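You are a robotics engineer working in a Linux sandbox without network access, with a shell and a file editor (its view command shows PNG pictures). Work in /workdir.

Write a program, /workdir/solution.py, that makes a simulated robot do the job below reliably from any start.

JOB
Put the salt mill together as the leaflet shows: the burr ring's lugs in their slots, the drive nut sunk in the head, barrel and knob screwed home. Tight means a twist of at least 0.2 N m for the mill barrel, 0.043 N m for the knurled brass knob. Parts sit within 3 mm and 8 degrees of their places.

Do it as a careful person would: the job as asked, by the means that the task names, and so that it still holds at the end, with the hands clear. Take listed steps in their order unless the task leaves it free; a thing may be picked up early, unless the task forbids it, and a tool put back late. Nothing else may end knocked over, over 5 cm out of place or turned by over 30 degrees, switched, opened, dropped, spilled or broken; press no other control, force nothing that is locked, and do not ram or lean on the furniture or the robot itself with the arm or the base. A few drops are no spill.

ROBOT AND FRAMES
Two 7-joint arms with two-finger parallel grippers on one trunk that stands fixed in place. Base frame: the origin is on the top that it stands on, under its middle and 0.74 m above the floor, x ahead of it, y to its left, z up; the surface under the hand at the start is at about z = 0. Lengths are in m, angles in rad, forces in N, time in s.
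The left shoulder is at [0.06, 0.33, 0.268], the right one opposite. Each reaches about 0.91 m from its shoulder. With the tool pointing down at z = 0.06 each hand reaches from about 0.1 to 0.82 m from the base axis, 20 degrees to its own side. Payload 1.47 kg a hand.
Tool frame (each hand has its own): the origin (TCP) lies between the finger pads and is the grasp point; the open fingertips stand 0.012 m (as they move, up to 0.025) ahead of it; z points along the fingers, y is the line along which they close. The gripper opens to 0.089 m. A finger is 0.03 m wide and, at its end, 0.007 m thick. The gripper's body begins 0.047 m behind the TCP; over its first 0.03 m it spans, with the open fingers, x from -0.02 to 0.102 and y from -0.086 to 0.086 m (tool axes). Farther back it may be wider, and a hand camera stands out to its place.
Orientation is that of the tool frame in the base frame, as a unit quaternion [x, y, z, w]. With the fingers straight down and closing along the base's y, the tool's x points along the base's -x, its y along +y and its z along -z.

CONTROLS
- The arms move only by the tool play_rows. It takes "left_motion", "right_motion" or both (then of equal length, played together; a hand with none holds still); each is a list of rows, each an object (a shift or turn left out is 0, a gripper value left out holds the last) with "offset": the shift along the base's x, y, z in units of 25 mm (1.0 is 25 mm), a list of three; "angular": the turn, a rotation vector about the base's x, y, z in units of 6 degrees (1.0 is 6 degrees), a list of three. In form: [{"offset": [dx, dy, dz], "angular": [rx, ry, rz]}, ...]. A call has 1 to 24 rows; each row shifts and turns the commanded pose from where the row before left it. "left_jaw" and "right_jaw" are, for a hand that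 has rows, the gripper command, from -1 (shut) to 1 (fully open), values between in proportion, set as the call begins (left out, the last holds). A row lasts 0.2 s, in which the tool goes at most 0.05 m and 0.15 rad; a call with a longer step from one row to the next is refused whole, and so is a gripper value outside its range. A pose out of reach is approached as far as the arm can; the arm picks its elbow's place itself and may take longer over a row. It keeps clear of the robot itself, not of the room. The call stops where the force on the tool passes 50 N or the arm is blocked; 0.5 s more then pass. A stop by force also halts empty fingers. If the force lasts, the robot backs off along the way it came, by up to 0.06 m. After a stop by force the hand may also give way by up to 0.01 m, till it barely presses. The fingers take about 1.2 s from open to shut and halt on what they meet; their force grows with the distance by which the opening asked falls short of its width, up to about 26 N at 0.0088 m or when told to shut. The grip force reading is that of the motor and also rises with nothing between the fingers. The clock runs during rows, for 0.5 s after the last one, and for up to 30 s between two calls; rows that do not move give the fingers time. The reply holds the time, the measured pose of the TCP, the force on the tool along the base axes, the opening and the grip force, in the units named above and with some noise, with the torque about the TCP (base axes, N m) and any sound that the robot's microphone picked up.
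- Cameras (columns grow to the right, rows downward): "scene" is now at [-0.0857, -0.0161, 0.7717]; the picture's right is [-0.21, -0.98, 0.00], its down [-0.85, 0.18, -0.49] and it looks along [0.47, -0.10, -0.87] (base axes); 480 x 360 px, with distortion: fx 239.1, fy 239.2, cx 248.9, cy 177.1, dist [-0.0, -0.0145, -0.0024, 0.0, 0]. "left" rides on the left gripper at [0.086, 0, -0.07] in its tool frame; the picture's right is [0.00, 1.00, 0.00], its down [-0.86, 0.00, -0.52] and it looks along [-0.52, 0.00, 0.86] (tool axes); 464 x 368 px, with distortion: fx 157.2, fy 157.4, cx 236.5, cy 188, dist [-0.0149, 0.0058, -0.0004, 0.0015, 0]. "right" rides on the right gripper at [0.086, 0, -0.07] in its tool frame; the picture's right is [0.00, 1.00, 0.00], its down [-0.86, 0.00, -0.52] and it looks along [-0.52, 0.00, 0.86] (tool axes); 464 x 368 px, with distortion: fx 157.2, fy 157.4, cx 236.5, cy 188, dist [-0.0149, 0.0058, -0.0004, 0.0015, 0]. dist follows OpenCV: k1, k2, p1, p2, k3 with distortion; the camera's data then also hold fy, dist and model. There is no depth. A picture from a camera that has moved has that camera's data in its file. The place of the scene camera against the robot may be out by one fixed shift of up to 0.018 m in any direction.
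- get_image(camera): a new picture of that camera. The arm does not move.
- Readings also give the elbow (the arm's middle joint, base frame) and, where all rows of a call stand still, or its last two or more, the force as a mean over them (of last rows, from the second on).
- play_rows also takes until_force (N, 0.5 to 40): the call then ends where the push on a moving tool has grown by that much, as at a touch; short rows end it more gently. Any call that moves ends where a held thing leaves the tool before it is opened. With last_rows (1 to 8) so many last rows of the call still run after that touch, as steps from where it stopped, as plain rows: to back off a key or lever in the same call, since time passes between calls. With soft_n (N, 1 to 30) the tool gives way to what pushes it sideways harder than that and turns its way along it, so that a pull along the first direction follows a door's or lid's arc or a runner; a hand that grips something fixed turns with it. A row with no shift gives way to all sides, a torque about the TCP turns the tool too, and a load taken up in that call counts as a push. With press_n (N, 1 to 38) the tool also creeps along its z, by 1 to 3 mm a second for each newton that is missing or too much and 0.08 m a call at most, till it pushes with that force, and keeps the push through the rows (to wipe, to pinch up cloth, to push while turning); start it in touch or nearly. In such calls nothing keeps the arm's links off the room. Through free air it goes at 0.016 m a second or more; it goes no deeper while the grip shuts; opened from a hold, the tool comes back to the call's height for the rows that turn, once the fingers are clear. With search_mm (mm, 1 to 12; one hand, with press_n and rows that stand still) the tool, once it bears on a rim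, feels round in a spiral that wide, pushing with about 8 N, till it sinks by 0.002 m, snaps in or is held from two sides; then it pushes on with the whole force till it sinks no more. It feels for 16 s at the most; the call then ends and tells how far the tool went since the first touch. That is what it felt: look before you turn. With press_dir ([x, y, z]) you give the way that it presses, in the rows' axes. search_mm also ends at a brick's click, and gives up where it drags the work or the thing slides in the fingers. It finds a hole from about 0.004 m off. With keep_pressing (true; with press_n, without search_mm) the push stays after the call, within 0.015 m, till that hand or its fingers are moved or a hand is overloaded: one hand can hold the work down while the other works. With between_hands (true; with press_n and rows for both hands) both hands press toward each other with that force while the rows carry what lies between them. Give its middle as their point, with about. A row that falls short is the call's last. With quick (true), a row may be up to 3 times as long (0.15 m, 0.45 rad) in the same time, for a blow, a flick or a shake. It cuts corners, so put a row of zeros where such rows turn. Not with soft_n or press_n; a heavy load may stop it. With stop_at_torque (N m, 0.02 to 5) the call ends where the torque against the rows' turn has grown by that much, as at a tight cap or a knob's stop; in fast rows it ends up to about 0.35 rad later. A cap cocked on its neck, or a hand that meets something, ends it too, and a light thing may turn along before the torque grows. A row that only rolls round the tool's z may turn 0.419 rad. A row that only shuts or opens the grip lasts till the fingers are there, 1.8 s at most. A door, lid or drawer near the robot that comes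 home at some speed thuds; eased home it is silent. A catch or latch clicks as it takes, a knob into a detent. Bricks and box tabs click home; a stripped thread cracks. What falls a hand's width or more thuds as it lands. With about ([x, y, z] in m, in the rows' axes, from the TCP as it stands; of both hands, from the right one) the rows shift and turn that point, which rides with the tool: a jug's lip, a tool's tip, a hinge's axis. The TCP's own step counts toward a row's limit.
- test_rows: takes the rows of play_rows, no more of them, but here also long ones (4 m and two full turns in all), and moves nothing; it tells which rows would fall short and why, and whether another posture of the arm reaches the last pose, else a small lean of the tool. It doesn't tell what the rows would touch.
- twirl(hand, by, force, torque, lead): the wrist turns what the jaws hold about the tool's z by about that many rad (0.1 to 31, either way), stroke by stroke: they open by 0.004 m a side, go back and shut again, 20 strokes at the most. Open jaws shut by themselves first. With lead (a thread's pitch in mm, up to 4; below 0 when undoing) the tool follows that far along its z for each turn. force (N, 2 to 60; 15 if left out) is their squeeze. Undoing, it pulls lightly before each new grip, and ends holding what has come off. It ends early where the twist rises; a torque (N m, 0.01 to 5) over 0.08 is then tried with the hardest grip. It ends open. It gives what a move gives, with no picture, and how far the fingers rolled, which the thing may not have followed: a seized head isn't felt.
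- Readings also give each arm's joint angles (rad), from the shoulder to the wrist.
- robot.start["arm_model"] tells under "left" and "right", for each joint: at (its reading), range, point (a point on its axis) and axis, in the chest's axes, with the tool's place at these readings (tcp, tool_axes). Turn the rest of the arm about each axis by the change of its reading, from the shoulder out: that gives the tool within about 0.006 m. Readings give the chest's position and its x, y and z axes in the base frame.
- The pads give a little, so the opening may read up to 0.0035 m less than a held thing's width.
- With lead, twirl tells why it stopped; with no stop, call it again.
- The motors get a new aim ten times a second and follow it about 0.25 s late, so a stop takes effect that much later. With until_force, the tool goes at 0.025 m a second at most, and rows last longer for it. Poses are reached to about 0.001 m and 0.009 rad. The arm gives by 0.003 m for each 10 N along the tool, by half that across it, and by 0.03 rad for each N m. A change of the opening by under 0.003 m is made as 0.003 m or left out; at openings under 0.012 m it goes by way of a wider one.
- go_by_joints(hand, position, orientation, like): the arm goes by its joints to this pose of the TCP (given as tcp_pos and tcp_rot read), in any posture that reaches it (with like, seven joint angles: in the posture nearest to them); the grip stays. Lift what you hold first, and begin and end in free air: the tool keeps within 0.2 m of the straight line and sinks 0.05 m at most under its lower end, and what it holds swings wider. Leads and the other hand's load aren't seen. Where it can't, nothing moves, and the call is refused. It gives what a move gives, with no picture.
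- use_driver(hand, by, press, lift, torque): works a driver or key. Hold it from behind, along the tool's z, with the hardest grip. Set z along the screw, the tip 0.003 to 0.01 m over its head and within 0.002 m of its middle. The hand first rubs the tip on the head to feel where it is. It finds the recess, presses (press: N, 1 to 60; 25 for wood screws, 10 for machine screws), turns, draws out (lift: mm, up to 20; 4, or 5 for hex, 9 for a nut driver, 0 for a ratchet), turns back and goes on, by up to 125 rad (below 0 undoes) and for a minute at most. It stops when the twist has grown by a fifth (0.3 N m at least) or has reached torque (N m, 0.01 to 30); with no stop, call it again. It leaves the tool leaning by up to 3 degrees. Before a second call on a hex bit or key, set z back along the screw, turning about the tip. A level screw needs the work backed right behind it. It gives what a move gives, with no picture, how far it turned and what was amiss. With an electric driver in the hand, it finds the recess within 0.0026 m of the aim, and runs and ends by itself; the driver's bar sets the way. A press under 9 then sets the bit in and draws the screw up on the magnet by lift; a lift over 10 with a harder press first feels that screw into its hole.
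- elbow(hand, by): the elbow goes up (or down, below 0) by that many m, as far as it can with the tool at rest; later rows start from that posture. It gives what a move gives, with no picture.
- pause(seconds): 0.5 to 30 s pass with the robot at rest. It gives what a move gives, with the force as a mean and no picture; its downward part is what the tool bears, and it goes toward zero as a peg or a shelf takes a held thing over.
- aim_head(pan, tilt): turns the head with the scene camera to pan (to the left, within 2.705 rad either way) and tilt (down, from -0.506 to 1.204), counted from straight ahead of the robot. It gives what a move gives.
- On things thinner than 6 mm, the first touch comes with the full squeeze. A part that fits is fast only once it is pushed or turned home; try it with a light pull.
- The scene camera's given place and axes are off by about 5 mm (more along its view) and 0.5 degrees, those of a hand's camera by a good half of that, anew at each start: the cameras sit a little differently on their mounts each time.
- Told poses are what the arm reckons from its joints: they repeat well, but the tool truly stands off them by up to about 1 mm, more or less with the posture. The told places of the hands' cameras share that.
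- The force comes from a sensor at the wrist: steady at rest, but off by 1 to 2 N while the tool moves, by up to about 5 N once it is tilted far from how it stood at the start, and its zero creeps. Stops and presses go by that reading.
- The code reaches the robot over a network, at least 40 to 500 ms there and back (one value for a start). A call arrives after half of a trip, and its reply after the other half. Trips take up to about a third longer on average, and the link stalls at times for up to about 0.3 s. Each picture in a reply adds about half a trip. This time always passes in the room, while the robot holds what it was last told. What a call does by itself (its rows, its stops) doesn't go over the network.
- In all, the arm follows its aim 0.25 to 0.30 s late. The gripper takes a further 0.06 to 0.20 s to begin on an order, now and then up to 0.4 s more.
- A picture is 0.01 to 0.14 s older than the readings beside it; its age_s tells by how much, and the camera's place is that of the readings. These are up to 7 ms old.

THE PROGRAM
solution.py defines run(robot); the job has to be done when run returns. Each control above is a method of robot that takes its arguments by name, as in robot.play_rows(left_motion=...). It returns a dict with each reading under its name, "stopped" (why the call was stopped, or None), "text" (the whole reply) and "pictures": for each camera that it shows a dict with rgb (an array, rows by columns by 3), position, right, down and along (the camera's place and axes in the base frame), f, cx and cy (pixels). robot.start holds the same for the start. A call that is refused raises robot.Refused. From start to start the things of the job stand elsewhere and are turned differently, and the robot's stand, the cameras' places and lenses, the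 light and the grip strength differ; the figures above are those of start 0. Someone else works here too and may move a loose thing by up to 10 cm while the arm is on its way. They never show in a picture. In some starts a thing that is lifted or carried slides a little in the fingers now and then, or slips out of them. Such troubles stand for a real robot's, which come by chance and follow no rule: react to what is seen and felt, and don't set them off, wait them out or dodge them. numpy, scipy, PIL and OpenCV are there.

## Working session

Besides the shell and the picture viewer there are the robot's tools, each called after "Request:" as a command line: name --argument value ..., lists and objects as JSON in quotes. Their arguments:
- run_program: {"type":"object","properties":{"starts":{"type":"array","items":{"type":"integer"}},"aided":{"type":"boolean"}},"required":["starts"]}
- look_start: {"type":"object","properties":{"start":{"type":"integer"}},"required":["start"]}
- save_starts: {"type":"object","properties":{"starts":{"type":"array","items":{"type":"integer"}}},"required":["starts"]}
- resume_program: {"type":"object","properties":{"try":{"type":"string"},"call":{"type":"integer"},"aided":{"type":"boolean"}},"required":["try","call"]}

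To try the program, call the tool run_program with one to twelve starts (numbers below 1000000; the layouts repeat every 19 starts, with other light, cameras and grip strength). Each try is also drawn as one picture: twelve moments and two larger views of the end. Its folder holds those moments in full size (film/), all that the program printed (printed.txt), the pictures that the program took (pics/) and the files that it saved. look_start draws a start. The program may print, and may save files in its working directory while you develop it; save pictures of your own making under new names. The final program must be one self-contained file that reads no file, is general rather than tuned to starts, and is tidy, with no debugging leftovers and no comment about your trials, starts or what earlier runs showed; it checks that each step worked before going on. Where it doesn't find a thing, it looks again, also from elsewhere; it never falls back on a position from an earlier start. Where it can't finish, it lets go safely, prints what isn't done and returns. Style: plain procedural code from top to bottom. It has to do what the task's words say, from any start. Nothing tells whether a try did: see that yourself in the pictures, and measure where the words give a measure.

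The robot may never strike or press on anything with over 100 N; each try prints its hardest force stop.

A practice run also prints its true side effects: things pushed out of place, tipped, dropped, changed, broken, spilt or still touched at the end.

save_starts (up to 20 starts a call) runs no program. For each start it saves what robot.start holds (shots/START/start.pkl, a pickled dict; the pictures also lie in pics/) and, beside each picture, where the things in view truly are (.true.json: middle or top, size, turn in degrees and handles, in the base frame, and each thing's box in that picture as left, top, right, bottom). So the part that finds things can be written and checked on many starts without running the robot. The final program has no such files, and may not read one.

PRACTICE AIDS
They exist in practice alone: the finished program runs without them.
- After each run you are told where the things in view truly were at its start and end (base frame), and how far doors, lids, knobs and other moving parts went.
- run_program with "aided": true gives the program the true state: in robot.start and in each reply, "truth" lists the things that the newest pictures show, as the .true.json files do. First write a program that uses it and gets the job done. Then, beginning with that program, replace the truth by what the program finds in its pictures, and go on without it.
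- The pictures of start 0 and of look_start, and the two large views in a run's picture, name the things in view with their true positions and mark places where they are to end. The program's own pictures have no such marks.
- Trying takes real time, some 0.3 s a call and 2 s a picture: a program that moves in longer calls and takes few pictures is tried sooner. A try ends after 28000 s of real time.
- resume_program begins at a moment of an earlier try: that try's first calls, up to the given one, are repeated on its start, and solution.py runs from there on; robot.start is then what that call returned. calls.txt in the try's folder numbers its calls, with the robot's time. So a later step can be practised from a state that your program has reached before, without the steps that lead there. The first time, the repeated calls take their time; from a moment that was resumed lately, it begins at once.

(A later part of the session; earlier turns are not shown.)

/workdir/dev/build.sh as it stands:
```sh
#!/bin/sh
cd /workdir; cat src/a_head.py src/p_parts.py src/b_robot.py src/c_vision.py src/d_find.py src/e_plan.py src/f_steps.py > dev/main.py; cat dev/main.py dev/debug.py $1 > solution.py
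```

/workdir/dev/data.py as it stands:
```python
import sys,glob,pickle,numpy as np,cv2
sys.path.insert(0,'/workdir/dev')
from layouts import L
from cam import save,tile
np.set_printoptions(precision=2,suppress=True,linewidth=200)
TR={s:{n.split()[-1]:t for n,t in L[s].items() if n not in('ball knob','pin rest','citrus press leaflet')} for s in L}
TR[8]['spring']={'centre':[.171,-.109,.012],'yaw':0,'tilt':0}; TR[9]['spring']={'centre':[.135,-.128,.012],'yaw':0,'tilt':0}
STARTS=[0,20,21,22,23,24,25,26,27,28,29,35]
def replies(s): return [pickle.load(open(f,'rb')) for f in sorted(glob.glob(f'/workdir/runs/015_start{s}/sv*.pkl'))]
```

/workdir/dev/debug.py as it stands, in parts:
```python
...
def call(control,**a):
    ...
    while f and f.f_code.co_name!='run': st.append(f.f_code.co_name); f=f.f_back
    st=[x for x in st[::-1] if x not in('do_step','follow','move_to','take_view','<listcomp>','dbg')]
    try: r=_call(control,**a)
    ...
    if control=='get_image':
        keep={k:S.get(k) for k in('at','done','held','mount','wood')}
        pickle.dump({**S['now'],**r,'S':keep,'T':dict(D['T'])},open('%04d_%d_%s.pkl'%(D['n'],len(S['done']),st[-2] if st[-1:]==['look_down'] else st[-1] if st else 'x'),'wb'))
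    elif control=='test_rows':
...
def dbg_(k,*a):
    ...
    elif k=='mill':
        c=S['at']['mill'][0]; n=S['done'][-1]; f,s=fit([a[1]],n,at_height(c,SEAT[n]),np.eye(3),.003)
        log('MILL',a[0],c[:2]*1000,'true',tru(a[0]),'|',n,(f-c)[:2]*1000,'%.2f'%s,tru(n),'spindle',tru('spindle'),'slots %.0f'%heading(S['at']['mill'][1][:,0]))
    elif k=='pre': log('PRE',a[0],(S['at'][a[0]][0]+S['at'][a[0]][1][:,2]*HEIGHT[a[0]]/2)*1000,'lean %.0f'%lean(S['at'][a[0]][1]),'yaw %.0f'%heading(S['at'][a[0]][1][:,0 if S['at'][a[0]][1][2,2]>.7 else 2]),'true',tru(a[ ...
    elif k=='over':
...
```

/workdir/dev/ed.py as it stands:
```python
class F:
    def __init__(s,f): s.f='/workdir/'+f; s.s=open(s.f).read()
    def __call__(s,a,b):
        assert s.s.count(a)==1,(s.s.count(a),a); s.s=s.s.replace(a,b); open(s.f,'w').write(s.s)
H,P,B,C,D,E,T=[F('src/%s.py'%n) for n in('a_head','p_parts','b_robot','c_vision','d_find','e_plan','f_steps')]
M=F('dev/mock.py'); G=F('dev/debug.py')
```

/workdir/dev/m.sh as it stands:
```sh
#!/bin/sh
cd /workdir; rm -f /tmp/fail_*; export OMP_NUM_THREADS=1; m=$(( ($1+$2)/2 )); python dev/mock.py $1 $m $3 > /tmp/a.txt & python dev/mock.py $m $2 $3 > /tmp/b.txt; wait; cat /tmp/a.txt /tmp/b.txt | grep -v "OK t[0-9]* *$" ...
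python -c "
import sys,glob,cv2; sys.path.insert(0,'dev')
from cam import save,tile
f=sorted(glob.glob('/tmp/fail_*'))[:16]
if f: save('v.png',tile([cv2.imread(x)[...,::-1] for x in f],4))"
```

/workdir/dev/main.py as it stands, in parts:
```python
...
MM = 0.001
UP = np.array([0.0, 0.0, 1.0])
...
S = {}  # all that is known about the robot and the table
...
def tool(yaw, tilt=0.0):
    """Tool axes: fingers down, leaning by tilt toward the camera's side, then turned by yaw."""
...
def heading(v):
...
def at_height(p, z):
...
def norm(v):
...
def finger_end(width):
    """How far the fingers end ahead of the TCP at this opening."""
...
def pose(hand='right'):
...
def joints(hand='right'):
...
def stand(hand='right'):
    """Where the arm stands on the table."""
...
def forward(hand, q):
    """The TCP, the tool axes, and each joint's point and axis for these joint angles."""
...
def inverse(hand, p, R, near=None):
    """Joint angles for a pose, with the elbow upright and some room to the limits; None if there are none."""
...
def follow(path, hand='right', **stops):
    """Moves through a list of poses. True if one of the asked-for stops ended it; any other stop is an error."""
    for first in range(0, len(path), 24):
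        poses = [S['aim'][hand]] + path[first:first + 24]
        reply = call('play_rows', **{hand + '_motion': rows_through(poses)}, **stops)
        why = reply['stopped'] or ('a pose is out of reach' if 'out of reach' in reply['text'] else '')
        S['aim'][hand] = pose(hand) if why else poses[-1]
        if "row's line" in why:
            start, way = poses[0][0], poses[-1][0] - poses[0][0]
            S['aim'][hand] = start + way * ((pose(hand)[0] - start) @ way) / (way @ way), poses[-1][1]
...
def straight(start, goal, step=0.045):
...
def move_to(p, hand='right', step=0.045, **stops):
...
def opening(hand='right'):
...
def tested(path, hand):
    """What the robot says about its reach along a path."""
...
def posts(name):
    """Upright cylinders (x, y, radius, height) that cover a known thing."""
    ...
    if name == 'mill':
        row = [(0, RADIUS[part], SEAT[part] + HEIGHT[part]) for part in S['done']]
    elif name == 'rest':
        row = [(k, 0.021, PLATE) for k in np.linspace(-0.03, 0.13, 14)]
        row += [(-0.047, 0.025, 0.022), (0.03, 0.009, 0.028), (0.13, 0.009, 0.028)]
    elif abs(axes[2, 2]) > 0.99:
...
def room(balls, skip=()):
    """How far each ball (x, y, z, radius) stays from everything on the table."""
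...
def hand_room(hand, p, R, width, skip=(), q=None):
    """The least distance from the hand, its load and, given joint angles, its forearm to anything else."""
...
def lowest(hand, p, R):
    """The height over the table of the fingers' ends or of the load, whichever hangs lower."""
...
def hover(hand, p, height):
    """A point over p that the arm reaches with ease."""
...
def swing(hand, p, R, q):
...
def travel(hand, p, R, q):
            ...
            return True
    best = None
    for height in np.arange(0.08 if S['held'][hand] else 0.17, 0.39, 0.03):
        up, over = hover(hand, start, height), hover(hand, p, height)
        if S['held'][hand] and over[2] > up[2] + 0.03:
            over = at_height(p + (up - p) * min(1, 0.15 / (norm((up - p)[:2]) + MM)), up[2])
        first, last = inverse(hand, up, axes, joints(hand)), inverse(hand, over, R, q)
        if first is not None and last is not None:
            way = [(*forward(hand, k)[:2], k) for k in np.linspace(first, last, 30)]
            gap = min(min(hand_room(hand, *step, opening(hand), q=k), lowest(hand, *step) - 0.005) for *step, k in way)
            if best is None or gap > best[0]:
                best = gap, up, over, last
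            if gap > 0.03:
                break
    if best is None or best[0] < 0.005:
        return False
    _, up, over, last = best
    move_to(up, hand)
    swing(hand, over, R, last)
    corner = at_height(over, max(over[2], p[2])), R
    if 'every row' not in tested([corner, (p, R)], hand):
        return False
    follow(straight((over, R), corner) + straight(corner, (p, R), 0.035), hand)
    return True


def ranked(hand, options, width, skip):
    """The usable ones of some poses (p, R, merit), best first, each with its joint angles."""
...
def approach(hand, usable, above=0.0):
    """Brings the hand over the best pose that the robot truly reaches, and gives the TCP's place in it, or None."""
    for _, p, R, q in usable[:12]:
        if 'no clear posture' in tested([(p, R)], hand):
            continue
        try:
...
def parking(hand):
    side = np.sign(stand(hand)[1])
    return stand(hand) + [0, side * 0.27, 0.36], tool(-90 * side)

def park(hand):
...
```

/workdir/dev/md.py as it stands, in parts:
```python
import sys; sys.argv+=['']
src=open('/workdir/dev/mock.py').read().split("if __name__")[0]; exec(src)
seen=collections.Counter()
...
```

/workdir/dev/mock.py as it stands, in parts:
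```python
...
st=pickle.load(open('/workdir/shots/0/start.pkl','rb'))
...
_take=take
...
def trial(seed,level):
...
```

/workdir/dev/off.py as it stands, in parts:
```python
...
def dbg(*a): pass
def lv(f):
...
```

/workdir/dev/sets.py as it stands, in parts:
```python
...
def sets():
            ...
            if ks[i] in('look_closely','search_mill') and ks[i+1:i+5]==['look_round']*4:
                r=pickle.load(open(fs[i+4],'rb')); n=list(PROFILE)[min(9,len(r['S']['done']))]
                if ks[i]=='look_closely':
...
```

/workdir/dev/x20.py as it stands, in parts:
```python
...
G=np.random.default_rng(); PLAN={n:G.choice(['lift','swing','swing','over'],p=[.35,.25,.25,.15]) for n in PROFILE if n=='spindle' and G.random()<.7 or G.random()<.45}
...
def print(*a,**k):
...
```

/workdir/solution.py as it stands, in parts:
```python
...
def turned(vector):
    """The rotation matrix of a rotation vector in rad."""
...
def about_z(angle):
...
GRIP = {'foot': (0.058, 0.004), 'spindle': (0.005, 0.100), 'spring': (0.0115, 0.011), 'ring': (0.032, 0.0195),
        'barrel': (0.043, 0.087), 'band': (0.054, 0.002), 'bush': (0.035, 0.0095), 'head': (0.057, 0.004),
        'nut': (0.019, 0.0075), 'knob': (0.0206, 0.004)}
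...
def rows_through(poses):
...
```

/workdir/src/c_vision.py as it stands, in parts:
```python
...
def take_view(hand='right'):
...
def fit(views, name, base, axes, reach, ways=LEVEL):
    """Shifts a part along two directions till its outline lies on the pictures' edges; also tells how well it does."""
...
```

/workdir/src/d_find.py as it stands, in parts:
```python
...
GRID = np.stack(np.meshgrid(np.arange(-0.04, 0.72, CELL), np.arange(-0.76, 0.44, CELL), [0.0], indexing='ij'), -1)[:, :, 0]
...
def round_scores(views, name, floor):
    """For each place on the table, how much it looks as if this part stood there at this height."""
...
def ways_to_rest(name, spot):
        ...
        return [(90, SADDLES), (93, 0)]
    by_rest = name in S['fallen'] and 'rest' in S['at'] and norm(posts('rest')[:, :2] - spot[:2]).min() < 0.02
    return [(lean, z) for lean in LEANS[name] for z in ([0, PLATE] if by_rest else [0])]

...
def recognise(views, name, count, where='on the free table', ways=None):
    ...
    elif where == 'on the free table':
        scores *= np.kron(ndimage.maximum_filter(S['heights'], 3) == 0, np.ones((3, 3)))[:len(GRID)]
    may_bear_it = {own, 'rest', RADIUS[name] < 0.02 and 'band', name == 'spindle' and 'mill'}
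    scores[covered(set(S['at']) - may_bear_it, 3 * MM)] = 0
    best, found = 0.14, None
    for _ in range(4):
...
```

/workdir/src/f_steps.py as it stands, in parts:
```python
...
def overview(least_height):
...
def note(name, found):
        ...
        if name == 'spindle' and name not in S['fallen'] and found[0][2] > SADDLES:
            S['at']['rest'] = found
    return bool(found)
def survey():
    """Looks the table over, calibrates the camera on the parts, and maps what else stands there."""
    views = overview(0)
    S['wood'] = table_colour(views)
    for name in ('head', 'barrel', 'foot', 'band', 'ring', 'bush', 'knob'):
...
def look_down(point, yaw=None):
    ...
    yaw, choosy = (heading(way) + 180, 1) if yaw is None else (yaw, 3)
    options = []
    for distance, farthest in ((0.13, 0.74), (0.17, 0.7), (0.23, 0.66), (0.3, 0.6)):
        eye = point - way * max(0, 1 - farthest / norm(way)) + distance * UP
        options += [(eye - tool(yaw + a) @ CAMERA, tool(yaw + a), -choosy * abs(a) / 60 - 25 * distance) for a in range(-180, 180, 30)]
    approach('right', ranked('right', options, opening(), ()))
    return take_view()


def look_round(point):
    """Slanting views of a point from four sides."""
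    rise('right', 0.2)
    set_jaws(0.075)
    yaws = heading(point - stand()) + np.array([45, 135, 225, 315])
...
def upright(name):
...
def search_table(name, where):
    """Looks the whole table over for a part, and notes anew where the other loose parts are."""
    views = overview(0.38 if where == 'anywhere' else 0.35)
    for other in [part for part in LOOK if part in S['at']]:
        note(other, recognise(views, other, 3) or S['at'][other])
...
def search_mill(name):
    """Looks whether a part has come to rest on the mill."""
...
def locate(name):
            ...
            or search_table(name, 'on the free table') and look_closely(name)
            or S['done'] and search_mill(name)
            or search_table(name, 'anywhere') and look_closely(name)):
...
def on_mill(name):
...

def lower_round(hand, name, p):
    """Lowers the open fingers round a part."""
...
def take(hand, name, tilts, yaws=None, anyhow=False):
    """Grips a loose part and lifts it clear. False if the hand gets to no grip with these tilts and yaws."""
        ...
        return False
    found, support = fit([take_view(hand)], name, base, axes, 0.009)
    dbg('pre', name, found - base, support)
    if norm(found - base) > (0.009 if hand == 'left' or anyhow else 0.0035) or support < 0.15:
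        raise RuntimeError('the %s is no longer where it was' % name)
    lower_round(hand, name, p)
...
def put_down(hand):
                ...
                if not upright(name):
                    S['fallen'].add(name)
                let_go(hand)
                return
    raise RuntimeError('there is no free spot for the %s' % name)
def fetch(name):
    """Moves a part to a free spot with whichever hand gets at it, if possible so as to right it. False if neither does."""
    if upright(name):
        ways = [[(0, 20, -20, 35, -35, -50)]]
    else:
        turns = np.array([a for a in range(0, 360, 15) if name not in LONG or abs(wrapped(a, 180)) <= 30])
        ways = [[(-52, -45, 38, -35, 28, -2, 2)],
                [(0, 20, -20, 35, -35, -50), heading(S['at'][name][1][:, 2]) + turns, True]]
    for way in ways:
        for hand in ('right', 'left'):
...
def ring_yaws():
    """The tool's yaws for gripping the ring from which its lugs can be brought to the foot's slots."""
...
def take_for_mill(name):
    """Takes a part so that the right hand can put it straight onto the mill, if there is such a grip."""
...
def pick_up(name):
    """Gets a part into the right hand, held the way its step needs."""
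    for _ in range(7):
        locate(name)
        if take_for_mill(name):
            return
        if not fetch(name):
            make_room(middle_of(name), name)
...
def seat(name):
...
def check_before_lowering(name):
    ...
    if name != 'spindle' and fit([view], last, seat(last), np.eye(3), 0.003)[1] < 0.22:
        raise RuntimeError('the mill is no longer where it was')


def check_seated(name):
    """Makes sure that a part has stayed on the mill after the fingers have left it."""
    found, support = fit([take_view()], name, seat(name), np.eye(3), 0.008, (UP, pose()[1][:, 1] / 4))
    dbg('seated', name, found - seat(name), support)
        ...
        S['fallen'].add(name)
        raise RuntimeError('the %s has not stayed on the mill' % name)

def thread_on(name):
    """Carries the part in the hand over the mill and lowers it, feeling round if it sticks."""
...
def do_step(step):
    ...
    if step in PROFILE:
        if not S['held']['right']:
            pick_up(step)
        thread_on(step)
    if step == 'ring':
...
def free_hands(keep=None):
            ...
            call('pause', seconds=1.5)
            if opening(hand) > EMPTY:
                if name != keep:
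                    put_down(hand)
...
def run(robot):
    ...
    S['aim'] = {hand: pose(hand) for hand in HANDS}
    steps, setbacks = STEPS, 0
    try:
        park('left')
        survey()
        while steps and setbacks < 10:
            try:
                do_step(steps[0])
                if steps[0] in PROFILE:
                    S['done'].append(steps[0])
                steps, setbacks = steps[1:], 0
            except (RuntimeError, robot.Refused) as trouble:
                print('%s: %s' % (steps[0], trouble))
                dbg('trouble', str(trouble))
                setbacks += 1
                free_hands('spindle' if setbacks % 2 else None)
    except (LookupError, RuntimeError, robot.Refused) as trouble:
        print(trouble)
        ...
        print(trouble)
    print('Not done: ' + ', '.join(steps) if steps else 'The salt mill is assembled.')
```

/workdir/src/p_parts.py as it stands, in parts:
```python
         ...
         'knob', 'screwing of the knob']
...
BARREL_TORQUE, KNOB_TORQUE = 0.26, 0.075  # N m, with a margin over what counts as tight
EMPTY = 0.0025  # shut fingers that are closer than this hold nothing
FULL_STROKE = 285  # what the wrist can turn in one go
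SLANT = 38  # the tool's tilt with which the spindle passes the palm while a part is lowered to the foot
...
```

View /workdir/pics/v.png

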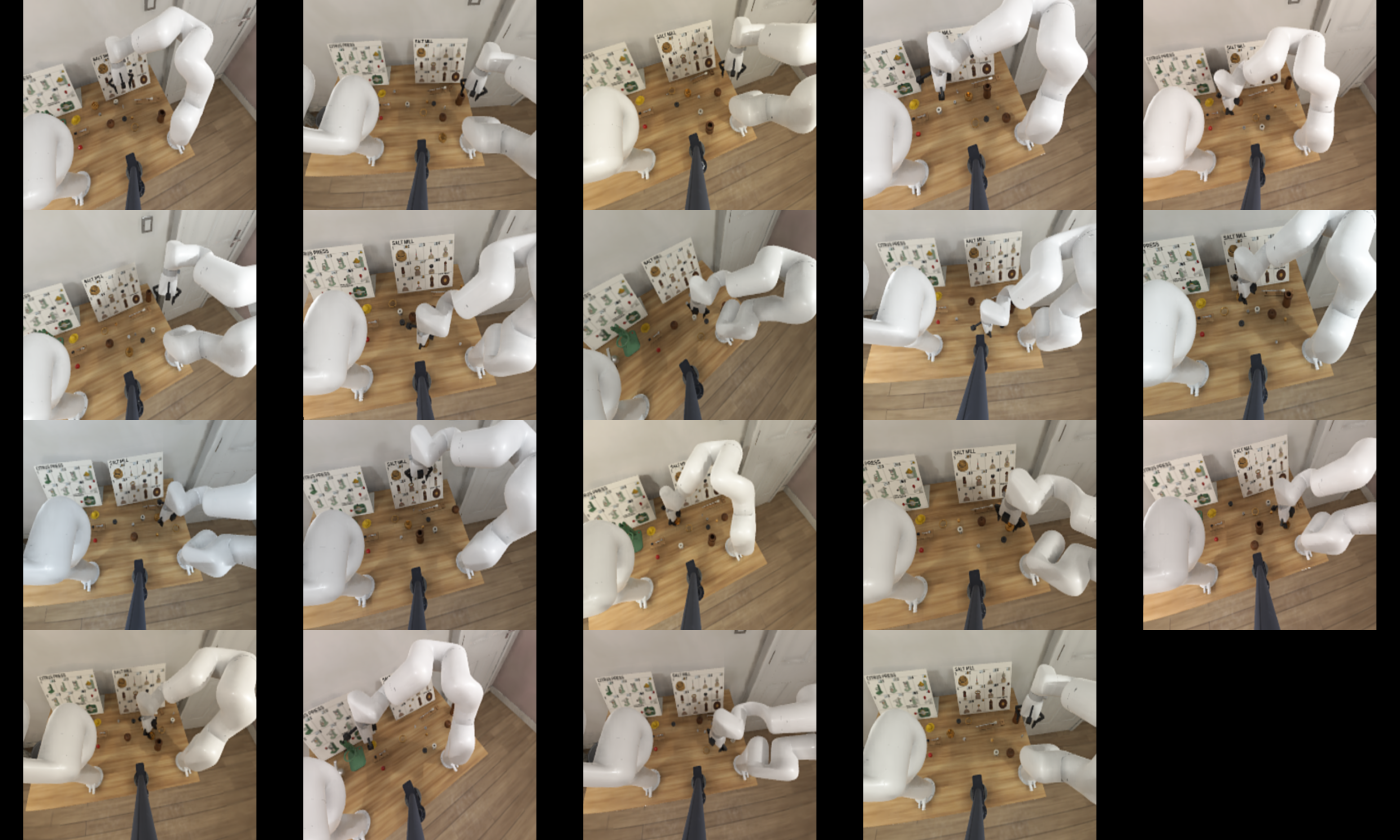

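```bash
cd /workdir && cat > /tmp/e4.py <<'EOF'
exec(open('/workdir/dev/ed.py').read())
# parts
P("EMPTY = 0.0025  # shut fingers that are closer than this hold nothing\n","EMPTY, BARE_ROD = 0.0025, 0.0075  # shut fingers that are closer than this hold nothing, or only the spindle\n")
P("FULL_STROKE = 285","DROP_FITS = ('spindle', 'spring', 'band', 'bush', 'head')  # these need no turning\nFULL_STROKE = 285")
# robot
B('''        poses = [S['aim'][hand]] + path[first:first + 24]
''','''        poses, width = [S['aim'][hand]] + path[first:first + 24], opening(hand)
''')
B('''else '')
        S['aim']''','''else '')
        if S['held'][hand] and opening(hand) < BARE_ROD < width:
            why = 'the part has slipped out'
        S['aim']''')
# find
D('''np.ones((3, 3)))[:len(GRID)]
''','''np.ones((3, 3)))[:len(GRID)]
    else:
        scores -= np.maximum(round_scores(S['first views'], name, 0), 0)
''')
D("    best, found = 0.14, None","    best, found = 0.09 if name == 'spring' else 0.14, None")
D('''    by_rest = name in S['fallen'] and 'rest' in S['at'] and norm(posts('rest')[:, :2] - spot[:2]).min() < 0.02
    return [(lean, z) for lean in LEANS[name] for z in ([0, PLATE] if by_rest else [0])]''',
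'''    on_plate = name in S['fallen'] and 'plate' in S['at'] and norm(posts('plate')[:, :2] - spot[:2]).min() < 0.02
    return [(lean, z) for lean in LEANS[name] for z in ([0, PLATE] if on_plate else [0])]''')
D("{own, 'rest', RADIUS","{own, 'plate', 'saddles', RADIUS")
# plan
E('''    elif name == 'rest':
        row = [(k, 0.021, PLATE) for k in np.linspace(-0.03, 0.13, 14)]
        row += [(-0.047''','''    elif name == 'plate':
        row = [(k, 0.021, PLATE) for k in np.linspace(-0.03, 0.13, 14)]
    elif name == 'saddles':
        row = [(-0.047''')
E('''    best = None
    for height in np.arange(0.08 if S['held'][hand] else 0.17, 0.39, 0.03):
        up, over = hover(hand, start, height), hover(hand, p, height)
        if S['held'][hand] and over[2] > up[2] + 0.03:
            over = at_height(p + (up - p) * min(1, 0.15 / (norm((up - p)[:2]) + MM)), up[2])
        first, last = inverse(hand, up, axes, joints(hand)), inverse(hand, over, R, q)
        if first is not None and last is not None:
            way = [(*forward(hand, k)[:2], k) for k in np.linspace(first, last, 30)]
            gap = min(min(hand_room(hand, *step, opening(hand), q=k), lowest(hand, *step) - 0.005) for *step, k in way)
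            if best is None or gap > best[0]:
                best = gap, up, over, last
            if gap > 0.03:
                break
    if best is None or best[0] < 0.005:
        return False
    _, up, over, last = best
    move_to(up, hand)
    swing(hand, over, R, last)
    corner = at_height(over, max(over[2], p[2])), R
    if 'every row' not in tested([corner, (p, R)], hand):
        return False
    follow(straight((over, R), corner) + straight(corner, (p, R), 0.035), hand)
    return True
''','''    routes = []
    for height in np.arange(0.08 if S['held'][hand] else 0.17, 0.39, 0.03):
        up, over = hover(hand, start, height), hover(hand, p, height)
        if S['held'][hand] and over[2] > up[2] + 0.03:
            over = at_height(p + (up - p) * min(1, 0.15 / (norm((up - p)[:2]) + MM)), up[2])
        first, last = inverse(hand, up, axes, joints(hand)), inverse(hand, over, R, q)
        if first is not None and last is not None:
            way = [(*forward(hand, k)[:2], k) for k in np.linspace(first, last, 30)]
            gap = min(min(hand_room(hand, *step, opening(hand), q=k), lowest(hand, *step) - 0.005) for *step, k in way)
            routes.append((gap, up, over, last))
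            if gap > 0.03:
                break
    for gap, up, over, last in sorted(routes, key=lambda route: -route[0]):
        if gap > 0.005 and 'every row' in tested([(up, axes)], hand):
            move_to(up, hand)
            swing(hand, over, R, last)
            corner = at_height(over, max(over[2], p[2])), R
            if 'every row' not in tested([corner, (p, R)], hand):
                break
            follow(straight((over, R), corner) + straight(corner, (p, R), 0.035), hand)
            return True
    return False
''')
E('''    """Brings the hand over the best pose that the robot truly reaches, and gives the TCP's place in it, or None."""
    for _, p, R, q in usable[:12]:
        if 'no clear posture' in tested([(p, R)], hand):
''','''    """Brings the hand over the best pose that the robot can truly reach and leave. Gives the TCP's place in it, or None."""
    for _, p, R, q in usable[:12]:
        if any('no clear posture' in tested([(point, R)], hand) for point in (p, hover(hand, p, 0.23))):
''')
E("return stand(hand) + [0, side * 0.27, 0.36], tool(-90 * side)","return stand(hand) + [0.17, side * 0.35, 0.38], tool(-116 * side)")
# steps
T("            S['at']['rest'] = found","            S['at'].update(plate=found, saddles=found)")
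T("    views = overview(0)\n","    views = S['first views'] = overview(0)\n")
T('''    views = overview(0.38 if where == 'anywhere' else 0.35)
''','''    S['fallen'].add(name)
    views = overview(0.38 if where == 'anywhere' else 0.35)
''')
T("            or S['done'] and search_mill(name)","            or 'spindle' in S['done'] and search_mill(name)")
T('''    options = []
    for tilt in tilts:
        side, end = np.sign(tilt), finger_end(width)
        for yaw in [heading(axes[:, 2]) + 180 * (tilt > 0)] if yaws is None else yaws:
            R = tool(yaw, tilt)
            p = base + height * axes[:, 2] - R @ ([0.008 * side, 0, end] if upright(name) else [0, 0, end - 0.008])
            corner, back = p + R @ [0.015 * side, 0, end], R[:, 0] if abs(tilt) > 25 else UP
            askew = abs(np.sin(2 * np.radians(yaw - heading(axes[:, 2])))) * norm(axes[:2, 2])
            options.append((p + back * max(MM - corner[2], 0) / back[2], R, -0.6 * tilts.index(tilt) - askew))
    beneath = [] if base[2] - lowest_point(name, axes) < 2 * MM else ['mill' if on_mill(name) else 'rest']
    return ranked(hand, options, width + 0.016, [name, *beneath])
''','''    point, end = base + height * axes[:, 2], finger_end(width)
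    skip = [name, upright(name) and on_mill(name) and 'mill', base[2] - lowest_point(name, axes) > 0.012 and 'saddles']
    for floor in (0, PLATE):
        options = []
        for tilt, side in zip(tilts, np.sign(tilts)):
            for yaw in [heading(axes[:, 2]) + 180 * (tilt > 0)] if yaws is None else yaws:
                R = tool(yaw, tilt)
                p = point - R @ ([0.008 * side, 0, end] if upright(name) else [0, 0, end - 0.008])
                corner, back = p + R @ [0.015 * side, 0, end], R[:, 0] if abs(tilt) > 25 else UP
                askew = abs(np.sin(2 * np.radians(yaw - heading(axes[:, 2])))) * norm(axes[:2, 2])
                if name != 'spindle' or abs(R[:, 2] @ axes[:, 2]) < np.cos(np.radians(SLANT - 8)):
                    options.append((p + back * max(floor + MM - corner[2], 0) / back[2], R, -0.6 * tilts.index(tilt) - askew))
        usable = ranked(hand, options, width + 0.016, skip + [floor and 'plate'])
        if usable or point[2] < PLATE + MM:
            break
    return usable
''')
T('''def lower_round(hand, name, p):''','''def propped(name):
    """Whether a fallen part lies so close to something that it may be leaning on it."""
    return name in S['fallen'] and not on_mill(name) and room(np.insert(posts(name)[:, :3], 2, MM, 1), [name]).min() < -0.002


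def lower_round(hand, name, p):''')
T('''    found, support = fit([take_view(hand)], name, base, axes, 0.009)
    dbg('pre', name, found - base, support)
    if norm(found - base) > (0.009 if hand == 'left' or anyhow else 0.0035) or support < 0.15:
''','''    view = take_view(hand)
    here, nearby = (fit([view], name, base, axes, reach)[1] for reach in (0.008 if hand == 'left' or anyhow else 0.002, 0.01))
    dbg('pre', name, view, here, nearby)
    if here < max(0.13, 0.75 * nearby):
''')
G("'oblique',a[1]@pose()[1]*1000,'%.2f'%a[2])","'oblique',(fit([a[1]],a[0],*S['at'][a[0]],.01)[0]-S['at'][a[0]][0])@pose(a[1]['hand'])[1]*1000,'%.2f %.2f'%a[2:])")
T('''    if upright(name):
        return take('right', name, [SLANT if name in ('spindle', 'spring', 'ring') else 0],
                    ring_yaws() if name == 'ring' else None)
    if name == 'spindle' and abs(S['at'][name][1][2, 2]) < 0.06:
        return take('right', name, (-38, -45, -28, -18, 15, 25))
''','''    if upright(name):
        tilt = SLANT if name in ('spindle', 'spring', 'ring') else 0
        return not propped(name) and take('right', name, [tilt], ring_yaws() if name == 'ring' else None)
    if name == 'spindle':
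        lean = np.degrees(np.arccos(S['at'][name][1][2, 2]))
        return take('right', name, [tilt for tilt in (-38, -45, -28, -18, 15, 25, 35, -2) if lean - abs(tilt) < 79])
''')
T('''    """Gets a part into the right hand, held the way its step needs."""
    for _ in range(7):
        locate(name)
        if take_for_mill(name):
            return
''','''    """Gets a part into the right hand, held the way its step needs. False if it has dropped into its seat."""
    for _ in range(7):
        locate(name)
        if name in DROP_FITS and upright(name) and norm(S['at'][name][0] - seat(name)) < 0.003:
            return note(name, None)
        if take_for_mill(name):
            return True
''')
T('''        raise RuntimeError('the mill is no longer where it was')
''','''        raise RuntimeError('the mill is no longer where it was')
    if name in ('spring', 'ring') and fit([view], 'spindle', seat('spindle'), np.eye(3), 0.003)[1] < 0.2:
        S['fallen'].update(S['done'][1:])
        del S['done'][1:]
        raise RuntimeError('the spindle no longer stands')
''')
T('''        if not S['held']['right']:
            pick_up(step)
        thread_on(step)''','''        if not (S['held']['right'] or pick_up(step)):
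            return
        thread_on(step)''')
E("for part in S['done']]","for part in S['done'] if part in PROFILE]")
T('''    steps, setbacks = STEPS, 0
    try:
        park('left')
        survey()
        while steps and setbacks < 10:
            try:
                do_step(steps[0])
                if steps[0] in PROFILE:
                    S['done'].append(steps[0])
                steps, setbacks = steps[1:], 0
            except (RuntimeError, robot.Refused) as trouble:
                print('%s: %s' % (steps[0], trouble))
                dbg('trouble', str(trouble))
                setbacks += 1
                free_hands('spindle' if setbacks % 2 else None)
''','''    tries_left = {step: 10 if step in PROFILE else 3 for step in STEPS}
    try:
        park('left')
        survey()
        while S['done'] != STEPS and all(tries_left.values()):
            step = STEPS[len(S['done'])]
            try:
                do_step(step)
                S['done'].append(step)
            except (RuntimeError, robot.Refused) as trouble:
                print('%s: %s' % (step, trouble))
                dbg('trouble', str(trouble))
                tries_left[step] -= 1
                S['fallen'].add(step)
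                free_hands('spindle' if tries_left[step] % 2 else None)
''')
T('''    print('Not done: ' + ', '.join(steps) if steps else 'The salt mill is assembled.')''',
'''    print('The salt mill is assembled.' if S['done'] == STEPS else 'Not done: ' + ', '.join(STEPS[len(S['done']):]))''')
T('''        S['fallen'].add(name)
        raise RuntimeError('the %s has not stayed''','''        raise RuntimeError('the %s has not stayed''')
T("            if opening(hand) > EMPTY:\n","            if opening(hand) > (EMPTY if name == 'spindle' else BARE_ROD):\n")
G("n=S['done'][-1]; f,s","n=[x for x in S['done'] if x in PROFILE][-1]; f,s")
G("len(S['done']),st[-2]","len([x for x in S['done'] if x in PROFILE]),st[-2]")
G("for k in('at','done','held','mount','wood')","for k in('at','done','held','mount','wood','fallen')")
EOF
python /tmp/e4.py && sed -i "s/n=list(PROFILE)\[min(9,len(r\['S'\]\['done'\]))\]/n=list(PROFILE)[min(9,len(set(r['S']['done'])\&set(PROFILE)))]/" dev/sets.py && python - <<'EOF'
exec(open('/workdir/dev/ed.py').read())
O=F('dev/off.py')
O("if v is not None}); h=","if v is not None}); old(); h=")
O("def lv(f):","def old():\n    if 'rest' in S.get('at',{}): S['at']['plate']=S['at']['saddles']=S['at'].pop('rest')\ndef lv(f):")
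O("V=[lv(f) for f in fs[:12]];","V=S['first views']=[lv(f) for f in fs[:12]];")
M("cur=(list(PROFILE)+['mill'])[len(S['done'])]","cur=(list(PROFILE)+['mill'])[len(set(S['done'])&set(PROFILE))]")
EOF
cat > /tmp/t5.py <<'EOF'
exec(open('/workdir/dev/off.py').read())
import collections
R=collections.defaultdict(list)
for f in sorted(glob.glob('/workdir/runs/01[89]_*/*_take.pkl')+glob.glob('/workdir/runs/02*/*_take.pkl')):
    v=lv(f); p,Q=pose(v['hand']); g=p+Q[:,2]*.017-.04*UP
    def d(n): b,A=S['at'][n]; return norm(b+A[:,2]*np.clip((g-b)@A[:,2],0,HEIGHT[n])-g)
    n=min([n for n in S['at'] if n in PROFILE],key=d); b,A=S['at'][n]; t=v['T'][n]
    e=norm((b+A[:,2]*HEIGHT[n]/2-t['centre']))*1000
    h,nb=(fit([v],n,b,A,r)[1] for r in(.002,.01)); bad=h<max(.13,.75*nb)
    if bad or e>3: print(f[14:30],n,t['tilt'],'err %.1f here %.2f near %.2f'%(e,h,nb),'ALARM' if bad else '')
    else: R[n].append((h,h/nb))
for n in R: print(n,len(R[n]),np.min(R[n],0).round(2))
EOF
python /tmp/t5.py
```

```text
018_start20/0365 spring 180 err 8.0 here 0.36 near 0.36 
018_start26/0638 bush 0 err 54.5 here 0.06 near 0.06 ALARM
019_start1/0237_ spindle 93 err 26.3 here 0.39 near 0.43 
019_start1/0259_ spindle 93 err 28.7 here 0.36 near 0.39 
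019_start17/0059 foot 0 err 88.8 here 0.04 near 0.07 ALARM
019_start7/0573_ head 0 err 97.2 here 0.04 near 0.06 ALARM
020_start38/0218 spindle 104 err 111.3 here 0.31 near 0.31 
020_start38/0281 spindle 104 err 8.4 here 0.19 near 0.24 
020_start39/0205 spindle 89 err 13.1 here 0.42 near 0.43 
020_start39/0266 spindle 89 err 13.0 here 0.52 near 0.53 
020_start39/0327 spindle 89 err 13.0 here 0.52 near 0.54 
020_start39/0388 spindle 89 err 13.0 here 0.52 near 0.54 
020_start39/0449 spindle 89 err 13.0 here 0.53 near 0.54 
020_start39/0510 spindle 89 err 14.2 here 0.47 near 0.50 
020_start39/0571 spindle 89 err 13.0 here 0.50 near 0.51 
020_start39/0632 spindle 89 err 13.0 here 0.53 near 0.54 
020_start39/0693 spindle 89 err 14.2 here 0.47 near 0.50 
020_start42/0547 ring 160 err 6.0 here 0.18 near 0.24 
020_start42/0610 ring 160 err 5.9 here 0.17 near 0.23 
020_start42/0673 ring 160 err 5.9 here 0.20 near 0.22 
020_start42/0736 ring 160 err 5.8 here 0.24 near 0.24 
020_start42/0914 ring 90 err 3.9 here 0.24 near 0.30 
020_start42/0980 ring 90 err 3.8 here 0.66 near 0.66 
020_start43/0057 foot 0 err 59.0 here 0.08 near 0.09 ALARM
020_start44/0220 spindle 104 err 110.0 here 0.16 near 0.20 
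020_start44/0410 spindle 104 err 109.9 here 0.16 near 0.20 
020_start44/0600 spindle 104 err 106.7 here 0.14 near 0.20 ALARM
020_start44/0790 spindle 104 err 109.4 here 0.15 near 0.19 
020_start44/0980 spindle 104 err 111.4 here 0.18 near 0.19 
020_start44/1170 spindle 104 err 111.3 here 0.16 near 0.19 
020_start44/1360 spindle 104 err 109.5 here 0.17 near 0.20 
020_start44/1550 spindle 104 err 110.1 here 0.16 near 0.19 
020_start44/1787 spindle 104 err 110.3 here 0.16 near 0.18 
020_start46/0205 spindle 90 err 15.0 here 0.52 near 0.61 
020_start46/0268 spindle 90 err 40.1 here 0.22 near 0.26 
020_start46/0390 spindle 90 err 13.0 here 0.56 near 0.60 
020_start46/0726 spindle 90 err 5.8 here 0.63 near 0.63 
020_start46/0854 spindle 90 err 14.8 here 0.52 near 0.59 
020_start46/0917 spindle 90 err 10.1 here 0.63 near 0.63 
020_start47/0219 spindle 44 err 53.9 here 0.27 near 0.28 
020_start47/0366 spindle 44 err 54.7 here 0.27 near 0.27 
020_start47/0513 spindle 44 err 53.0 here 0.26 near 0.27 
020_start47/0660 spindle 44 err 54.6 here 0.28 near 0.27 
020_start47/0807 spindle 44 err 53.3 here 0.28 near 0.28 
020_start47/0954 spindle 44 err 56.0 here 0.28 near 0.27 
020_start47/1101 spindle 44 err 55.4 here 0.28 near 0.27 
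020_start47/1248 spindle 44 err 53.9 here 0.28 near 0.26 
020_start47/1395 spindle 44 err 53.6 here 0.27 near 0.27 
020_start52/0222 spindle 100 err 111.1 here 0.13 near 0.17 
020_start52/0285 spindle 100 err 22.7 here 0.40 near 0.40 
020_start52/0348 spindle 100 err 31.9 here 0.42 near 0.46 
020_start52/0540 spindle 100 err 111.5 here 0.15 near 0.17 
020_start52/0603 spindle 100 err 22.1 here 0.40 near 0.41 
020_start52/0666 spindle 100 err 28.9 here 0.40 near 0.43 
020_start52/0858 spindle 100 err 110.6 here 0.13 near 0.18 ALARM
020_start52/0924 spindle 100 err 20.8 here 0.43 near 0.41 
020_start52/1031 spindle 93 err 18.0 here 0.56 near 0.60 
020_start52/1092 spindle 93 err 18.0 here 0.52 near 0.57 
foot 28 [0.37 1.  ]
spindle 39 [0.55 0.86]
spring 23 [0.27 1.  ]
ring 36 [0.35 0.98]
barrel 25 [0.45 1.  ]
band 22 [0.5 1. ]
bush 16 [0.43 1.  ]
head 14 [0.3 1. ]
nut 15 [0.51 1.  ]
knob 11 [0.45 1.  ]
```

```bash
cd /workdir; time sh dev/m.sh 0 19 0; time sh dev/m.sh 100 138 0.2
```

```text
0 L0 OK t1030 fetch foot True; fetch barrel True 
1 L1 OK t988 fetch foot True 
2 L2 OK t1100 fetch spring False; fetch band True; make_room spring ; set spring at lean 7; fetch spring True 
3 L3 OK t1147 fetch foot True; fetch nut True; make_room ring ; trouble there was no room round the mill; fetch head True 
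4 L4 OK t981 fetch foot True 
5 L5 OK t988 fetch foot True 
6 L6 OK t990 fetch foot True 
7 L7 OK t1120 fetch foot True; fetch barrel True; fetch band True; fetch bush True 
8 L8 OK t1055 fetch foot True; fetch bush True; fetch knob True 
9 L9 OK t1000 fetch foot True 
10 L10 OK t1023 fetch foot True; fetch band True 
12 L12 OK t1056 fetch foot True; fetch barrel True; fetch head True 
13 L13 OK t1088 fetch foot True; fetch spring True; fetch bush True 
14 L14 OK t999 fetch foot True 
15 L15 OK t1045 fetch foot True; fetch barrel True 
16 L16 OK t1050 fetch foot True; fetch bush True 
17 L17 OK t996 fetch foot True 
18 L18 OK t1030 fetch foot True; fetch head True 
19
Still running in the background as job /tmp/bash_jobs.1000/86d3e0dea9fe (pid 6782).
real	2m8.858s
user	3m51.919s
sys	0m0.786s
```

```bash
cd /workdir; cat /tmp/a.txt /tmp/b.txt | cut -c1-250
```

```text
100 L5 OK t1773 trouble the part has slipped out 
101 L6 OK t1642 trouble the part has slipped out 
102 L7 OK t2455 trouble the part has slipped out 
103 L8 OK t1619 trouble the part has slipped out 
104 L9 OK t1303  
105 L10 OK t1463  
106 L11 OK t1277 trouble the part has slipped out 
107 L12 OK t1975 trouble the part has slipped out 
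108 L13 OK t2083 trouble the part has slipped out 
109 L14 OK t2290 trouble the part has slipped out 
110 L15 OK t1173  
111 L16 OK t1733 trouble the part has slipped out 
112 L17 OK t2286 trouble the part has slipped out 
113 L18 OK t2344 trouble the part has slipped out 
114 L0 OK t2211 trouble the part has slipped out 
115 L1 OK t1808 trouble the part has slipped out 
119 L5 OK t1156  
120 L6 OK t1580  
121 L7 OK t2167 trouble the part has slipped out 
122 L8 OK t1780 trouble the part has slipped out 
123 L9 OK t1129  
124 L10 OK t2074 trouble the part has slipped out 
125 L11 OK t1510 trouble the part has slipped out 
126 L12 OK t2394 trouble the part has slipped out 
127 L13 OK t2942 trouble the part has slipped out 
128 L14 OK t1131  
129 L15 FAIL t1230 FELL barrel 92 [ 185.48 -218.66]; MOVED barrel [ 198.06 -286.51]; fetch barrel False; trouble the hands cannot get at the barrel 
130 L16 OK t1431 trouble the part has slipped out 
131 L17 OK t1987 trouble the part has slipped out 
132 L18 OK t2079 trouble the part has slipped out 
133 L0 OK t1567 trouble the part has slipped out 
134 L1 OK t2359 trouble the part has slipped out 
135 L2 OK t1696 trouble the part has slipped out 
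```

```bash
cd /workdir; cat >> dev/debug.py <<'EOF'
T0=time.time(); _call2=call
def call(control,**a):
    if time.time()-T0>CAP: raise TimeoutError('cap')
    return _call2(control,**a)
CAP=75*60
EOF
sed -i "s/if x not in('do_step','follow'/if x not in('call','do_step','follow'/" dev/debug.py
cat > dev/x21.py <<'EOF'

# test harness: lets go of parts in mid-carry and grips some askew, to practise the recovery
import sys
STEPS=STEPS[:-1]
G=np.random.default_rng(); PLAN={n:G.choice(['lift','swing','over'],p=[.3,.45,.25]) for n in G.choice(list(PROFILE),3,replace=False,p=[.02,.2,.12,.1,.06,.08,.1,.1,.1,.12])}
SKEW={n for n in PROFILE if G.random()<.25}; LEFT=[G.random()<.5]; log('PLAN',PLAN,SKEW,LEFT)
def drop(hand,stage):
    if not S['held'][hand] or PLAN.get(S['held'][hand][0])!=stage: return
    n=S['held'][hand][0]; del PLAN[n]; p,R=S['aim'][hand]
    for k in range(20):
        Q=turned(R[:,1]*G.uniform(-.5,.5)*(.2 if n in('spindle','barrel') or stage=='over' else 1))@R; a=p+(.01*UP if stage!='over' else 0); b=a+about_z(G.uniform(0,360))@[.04 if stage!='over' else .002,0,0]
        if min(hand_room(hand,x,Q,opening(hand)+.02) for x in(a,b))>.008 and lowest(hand,a,Q)>.01 and 'every row' in tested([(a,Q),(b,Q)],hand): break
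    else: a=b=p; Q=R
    follow(straight((p,R),(a,Q)),hand); log('DROP',n,stage)
    call('play_rows',**{hand+'_motion':rows_through([(a,Q)]+straight((a,Q),(b,Q),.015)),hand+'_jaw':float(min(1,(opening(hand)+.02)/.0445-1))})
    S['aim'][hand]=b,Q; call('pause',seconds=1); S['held'][hand]=None; S['fallen'].add(n)
    raise RuntimeError('test')
_swing,_take,_cbl,_grasps=swing,take,check_before_lowering,grasps
def swing(hand,*a): _swing(hand,*a); drop(hand,'swing')
K=[np.eye(3),np.array([0,0,.016])]
def grasps(*a): return [(m,p+R@K[1]-R@K[0]@K[1],R@K[0],q) for m,p,R,q in _grasps(*a)]
def take(hand,n,*a):
    by=sys._getframe(1).f_code.co_name
    if by=='fetch' and hand=='right' and LEFT[0] and upright(n) and _grasps('left',n,GRIP[n],a[0],None): LEFT[0]=False; return False
    Q=K[0]=turned([0,G.choice([-.06,.06]),0]) if by=='take_for_mill' and n in SKEW else np.eye(3)
    r=_take(hand,n,*a)
    if r: _,b,A=S['held'][hand]; S['held'][hand]=n,K[1]+Q@(b-K[1]),Q@A
    drop(hand,'lift'); return r
def check_before_lowering(n): drop('right','over'); _cbl(n)
_print=print
def print(*a,**k):
    if k or not str(a[0]).endswith('test'): _print(*([str(a[0])[:70]] if not k else a),**k)
EOF
cat /tmp/bash_jobs.1000/86d3e0dea9fe/stdout | tail -3
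cat > /tmp/mh.py <<'EOF'
__name__='x'
exec(open('/workdir/dev/mock.py').read())
def log(*a): _print0(*a)
_print0=_print
exec(open('/workdir/dev/x21.py').read().replace('_take','_take2').replace('_print','_print2').replace("LEFT=[G.random()<.5]","LEFT=[1]"))
trial(5,0)
EOF
OMP_NUM_THREADS=1 python /tmp/mh.py 2>&1 | cut -c1-900; sh dev/build.sh dev/x21.py; cd /tmp && python -c "exec(open('/workdir/solution.py').read())"
```

```text
17 L17 OK t996 fetch foot True 
18 L18 OK t1030 fetch foot True; fetch head True 
19
PLAN {np.str_('barrel'): np.str_('swing'), np.str_('knob'): np.str_('lift'), np.str_('spindle'): np.str_('lift')} {'band', 'spindle', 'knob'} [1]
DROP spindle lift
DROP barrel swing
5 L5 FAIL t739 fetch spindle False; trouble the hands cannot get at the spindle 
```

```bash
cd /workdir; tail -n 2 /tmp/a.txt /tmp/b.txt | cut -c1-250; sed -i 's/trial(5,0)/PLAN.pop("spindle",0); trial(5,0)/' /tmp/mh.py; OMP_NUM_THREADS=1 python /tmp/mh.py 2>&1 | cut -c1-900
```

```text
==> /tmp/a.txt <==
116 L2 OK t2365 trouble the part has slipped out 
117 L3 OK t1748 trouble there was no room round the mill; trouble the part has slipped out 

==> /tmp/b.txt <==
136 L3 OK t2431 trouble the part has slipped out 
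137 L4 OK t1116  
PLAN {np.str_('spindle'): np.str_('swing'), np.str_('knob'): np.str_('swing'), np.str_('spring'): np.str_('swing')} {'knob', 'barrel', 'ring'} [1]
DROP spring swing
5 L5 FAIL t2595 DROPPED barrel 0.01344016952448347; trouble the barrel has not stayed on the mill 
```

```bash
cd /workdir; cat dev/slides.py; for r in 019 020; do python dev/slides.py $r | cut -c1-200; done | head -50
```

```text
import re,sys,glob
import numpy as np
for f in sorted(glob.glob('/workdir/runs/%s_*/log.txt'%sys.argv[1])):
    last=None; n=''; out=[]
    for l in open(f):
        if l.startswith('PRE'): n=l.split()[1]; last=None
        m=re.search(r'off\((.*?)\)',l)
        if m:
            o=np.array(m[1].split(),float)
            if last is None: last=np.zeros(4)
            if abs(o-last).max()>2.5 and ('swing' in l or 'travel' in l or 'take' in l) : out.append('%s#%s %s %s'%(n,l.split()[0],l.split()[3].split('/')[-1],'LOST' if 'left the' in l else (o-last).astype(int)))
            last=o
    print(f.split('/')[-2][4:],'; '.join(out))
start1 spindle#102 swing [-1  0  1  4]; spindle#146 swing [ 1  0  0 -8]; spindle#154 swing [-1  0  1  8]; spindle#198 swing [ 1  0 -1 -7]
start10 
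start12 ring#176 move_by LOST; ring#351 swing [ 0 -1  3  3]; ring#413 swing [3 0 1 2]; nut#917 travel LOST
start13 
start15 foot#60 move_by [0 0 3 0]; spindle#104 swing [-1  0  1  4]; spindle#148 swing [  0   0  -1 -10]; spindle#156 swing [ 0  0 -1 10]; spindle#200 swing [ -1   0   0 -10]
start16 
start17 foot#124 swing LOST; barrel#365 move_by LOST; barrel#474 swing LOST; barrel#578 move_by LOST; nut#915 move_by LOST
start18 
start2 
start3 head#459 travel [2 0 0 4]; knob#591 travel LOST
start7 
start8 
start38 spindle#107 drop [ 73   5 184  99]; spindle#284 move_by [-1  0 -8 11]; spindle#347 swing [-2  1  0  5]; spring#409 drop [ 78 -80 106  87]
start39 spindle#102 drop [  3 -15  99  -2]
start41 spindle#146 drop [152 -54  80 100]
start42 foot#66 drop [ 28 -43 136 151]; foot#164 move_by [-20   0  15   0]; foot#166 travel [-42 -36  19 -78]; foot#167 swing LOST; spindle#342 swing [0 0 2 3]; ring#446 drop [159  35 190 140]; ring#7
start43 spindle#122 drop [-69   4  20  -8]; ring#317 drop [181 -31 124 -23]; ring#429 move_by [24 -2 31 15]; ring#431 travel [  8   2   9 -15]; ring#477 travel [8 0 7 2]; ring#480 travel [-10   0 -12 
start44 spindle#111 drop [185 -99 108  83]
start46 spindle#102 drop [-17  64  82   1]; spindle#920 move_by [-6  0  9  3]; barrel#1064 drop [120 135 355  26]
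start47 
start49 spindle#84 drop [195  29  22 102]
start52 spindle#927 move_by [-22   0   1   4]
start53 spindle#106 drop [-65 -32  25  -9]; spring#254 drop [58  0 34 -7]; ring#408 drop [  6 -68  56  64]; barrel#694 drop [-81 -10 129  92]
start54 
```

```bash
cd /workdir; python - <<'EOF'
exec(open('/workdir/dev/ed.py').read())
T("    if name == 'spindle':  # if it has turned in the fingers, its cone is far off along one line","    if name in ('spindle', 'barrel'):  # if it has turned in the fingers, its lower end is far off along one line")
EOF
sed -i 's/PLAN.pop("spindle",0);/PLAN.pop("spindle",0); SKEW.add("barrel");/' /tmp/mh.py; OMP_NUM_THREADS=1 python /tmp/mh.py 2>&1 | cut -c1-900; sh dev/build.sh dev/x21.py; cd /tmp && python -c "exec(open('/workdir/solution.py').read())"; tail -3 /tmp/bash_jobs.1000/86d3e0dea9fe/stdout | cut -c1-100
```

```text
PLAN {np.str_('ring'): np.str_('swing'), np.str_('bush'): np.str_('swing'), np.str_('spindle'): np.str_('over')} {'knob'} [1]
DROP ring swing
5 L5 FAIL t801 fetch ring False; trouble the hands cannot get at the ring 
136 L3 OK t2431 trouble the part has slipped out 
37
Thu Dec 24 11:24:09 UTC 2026
```

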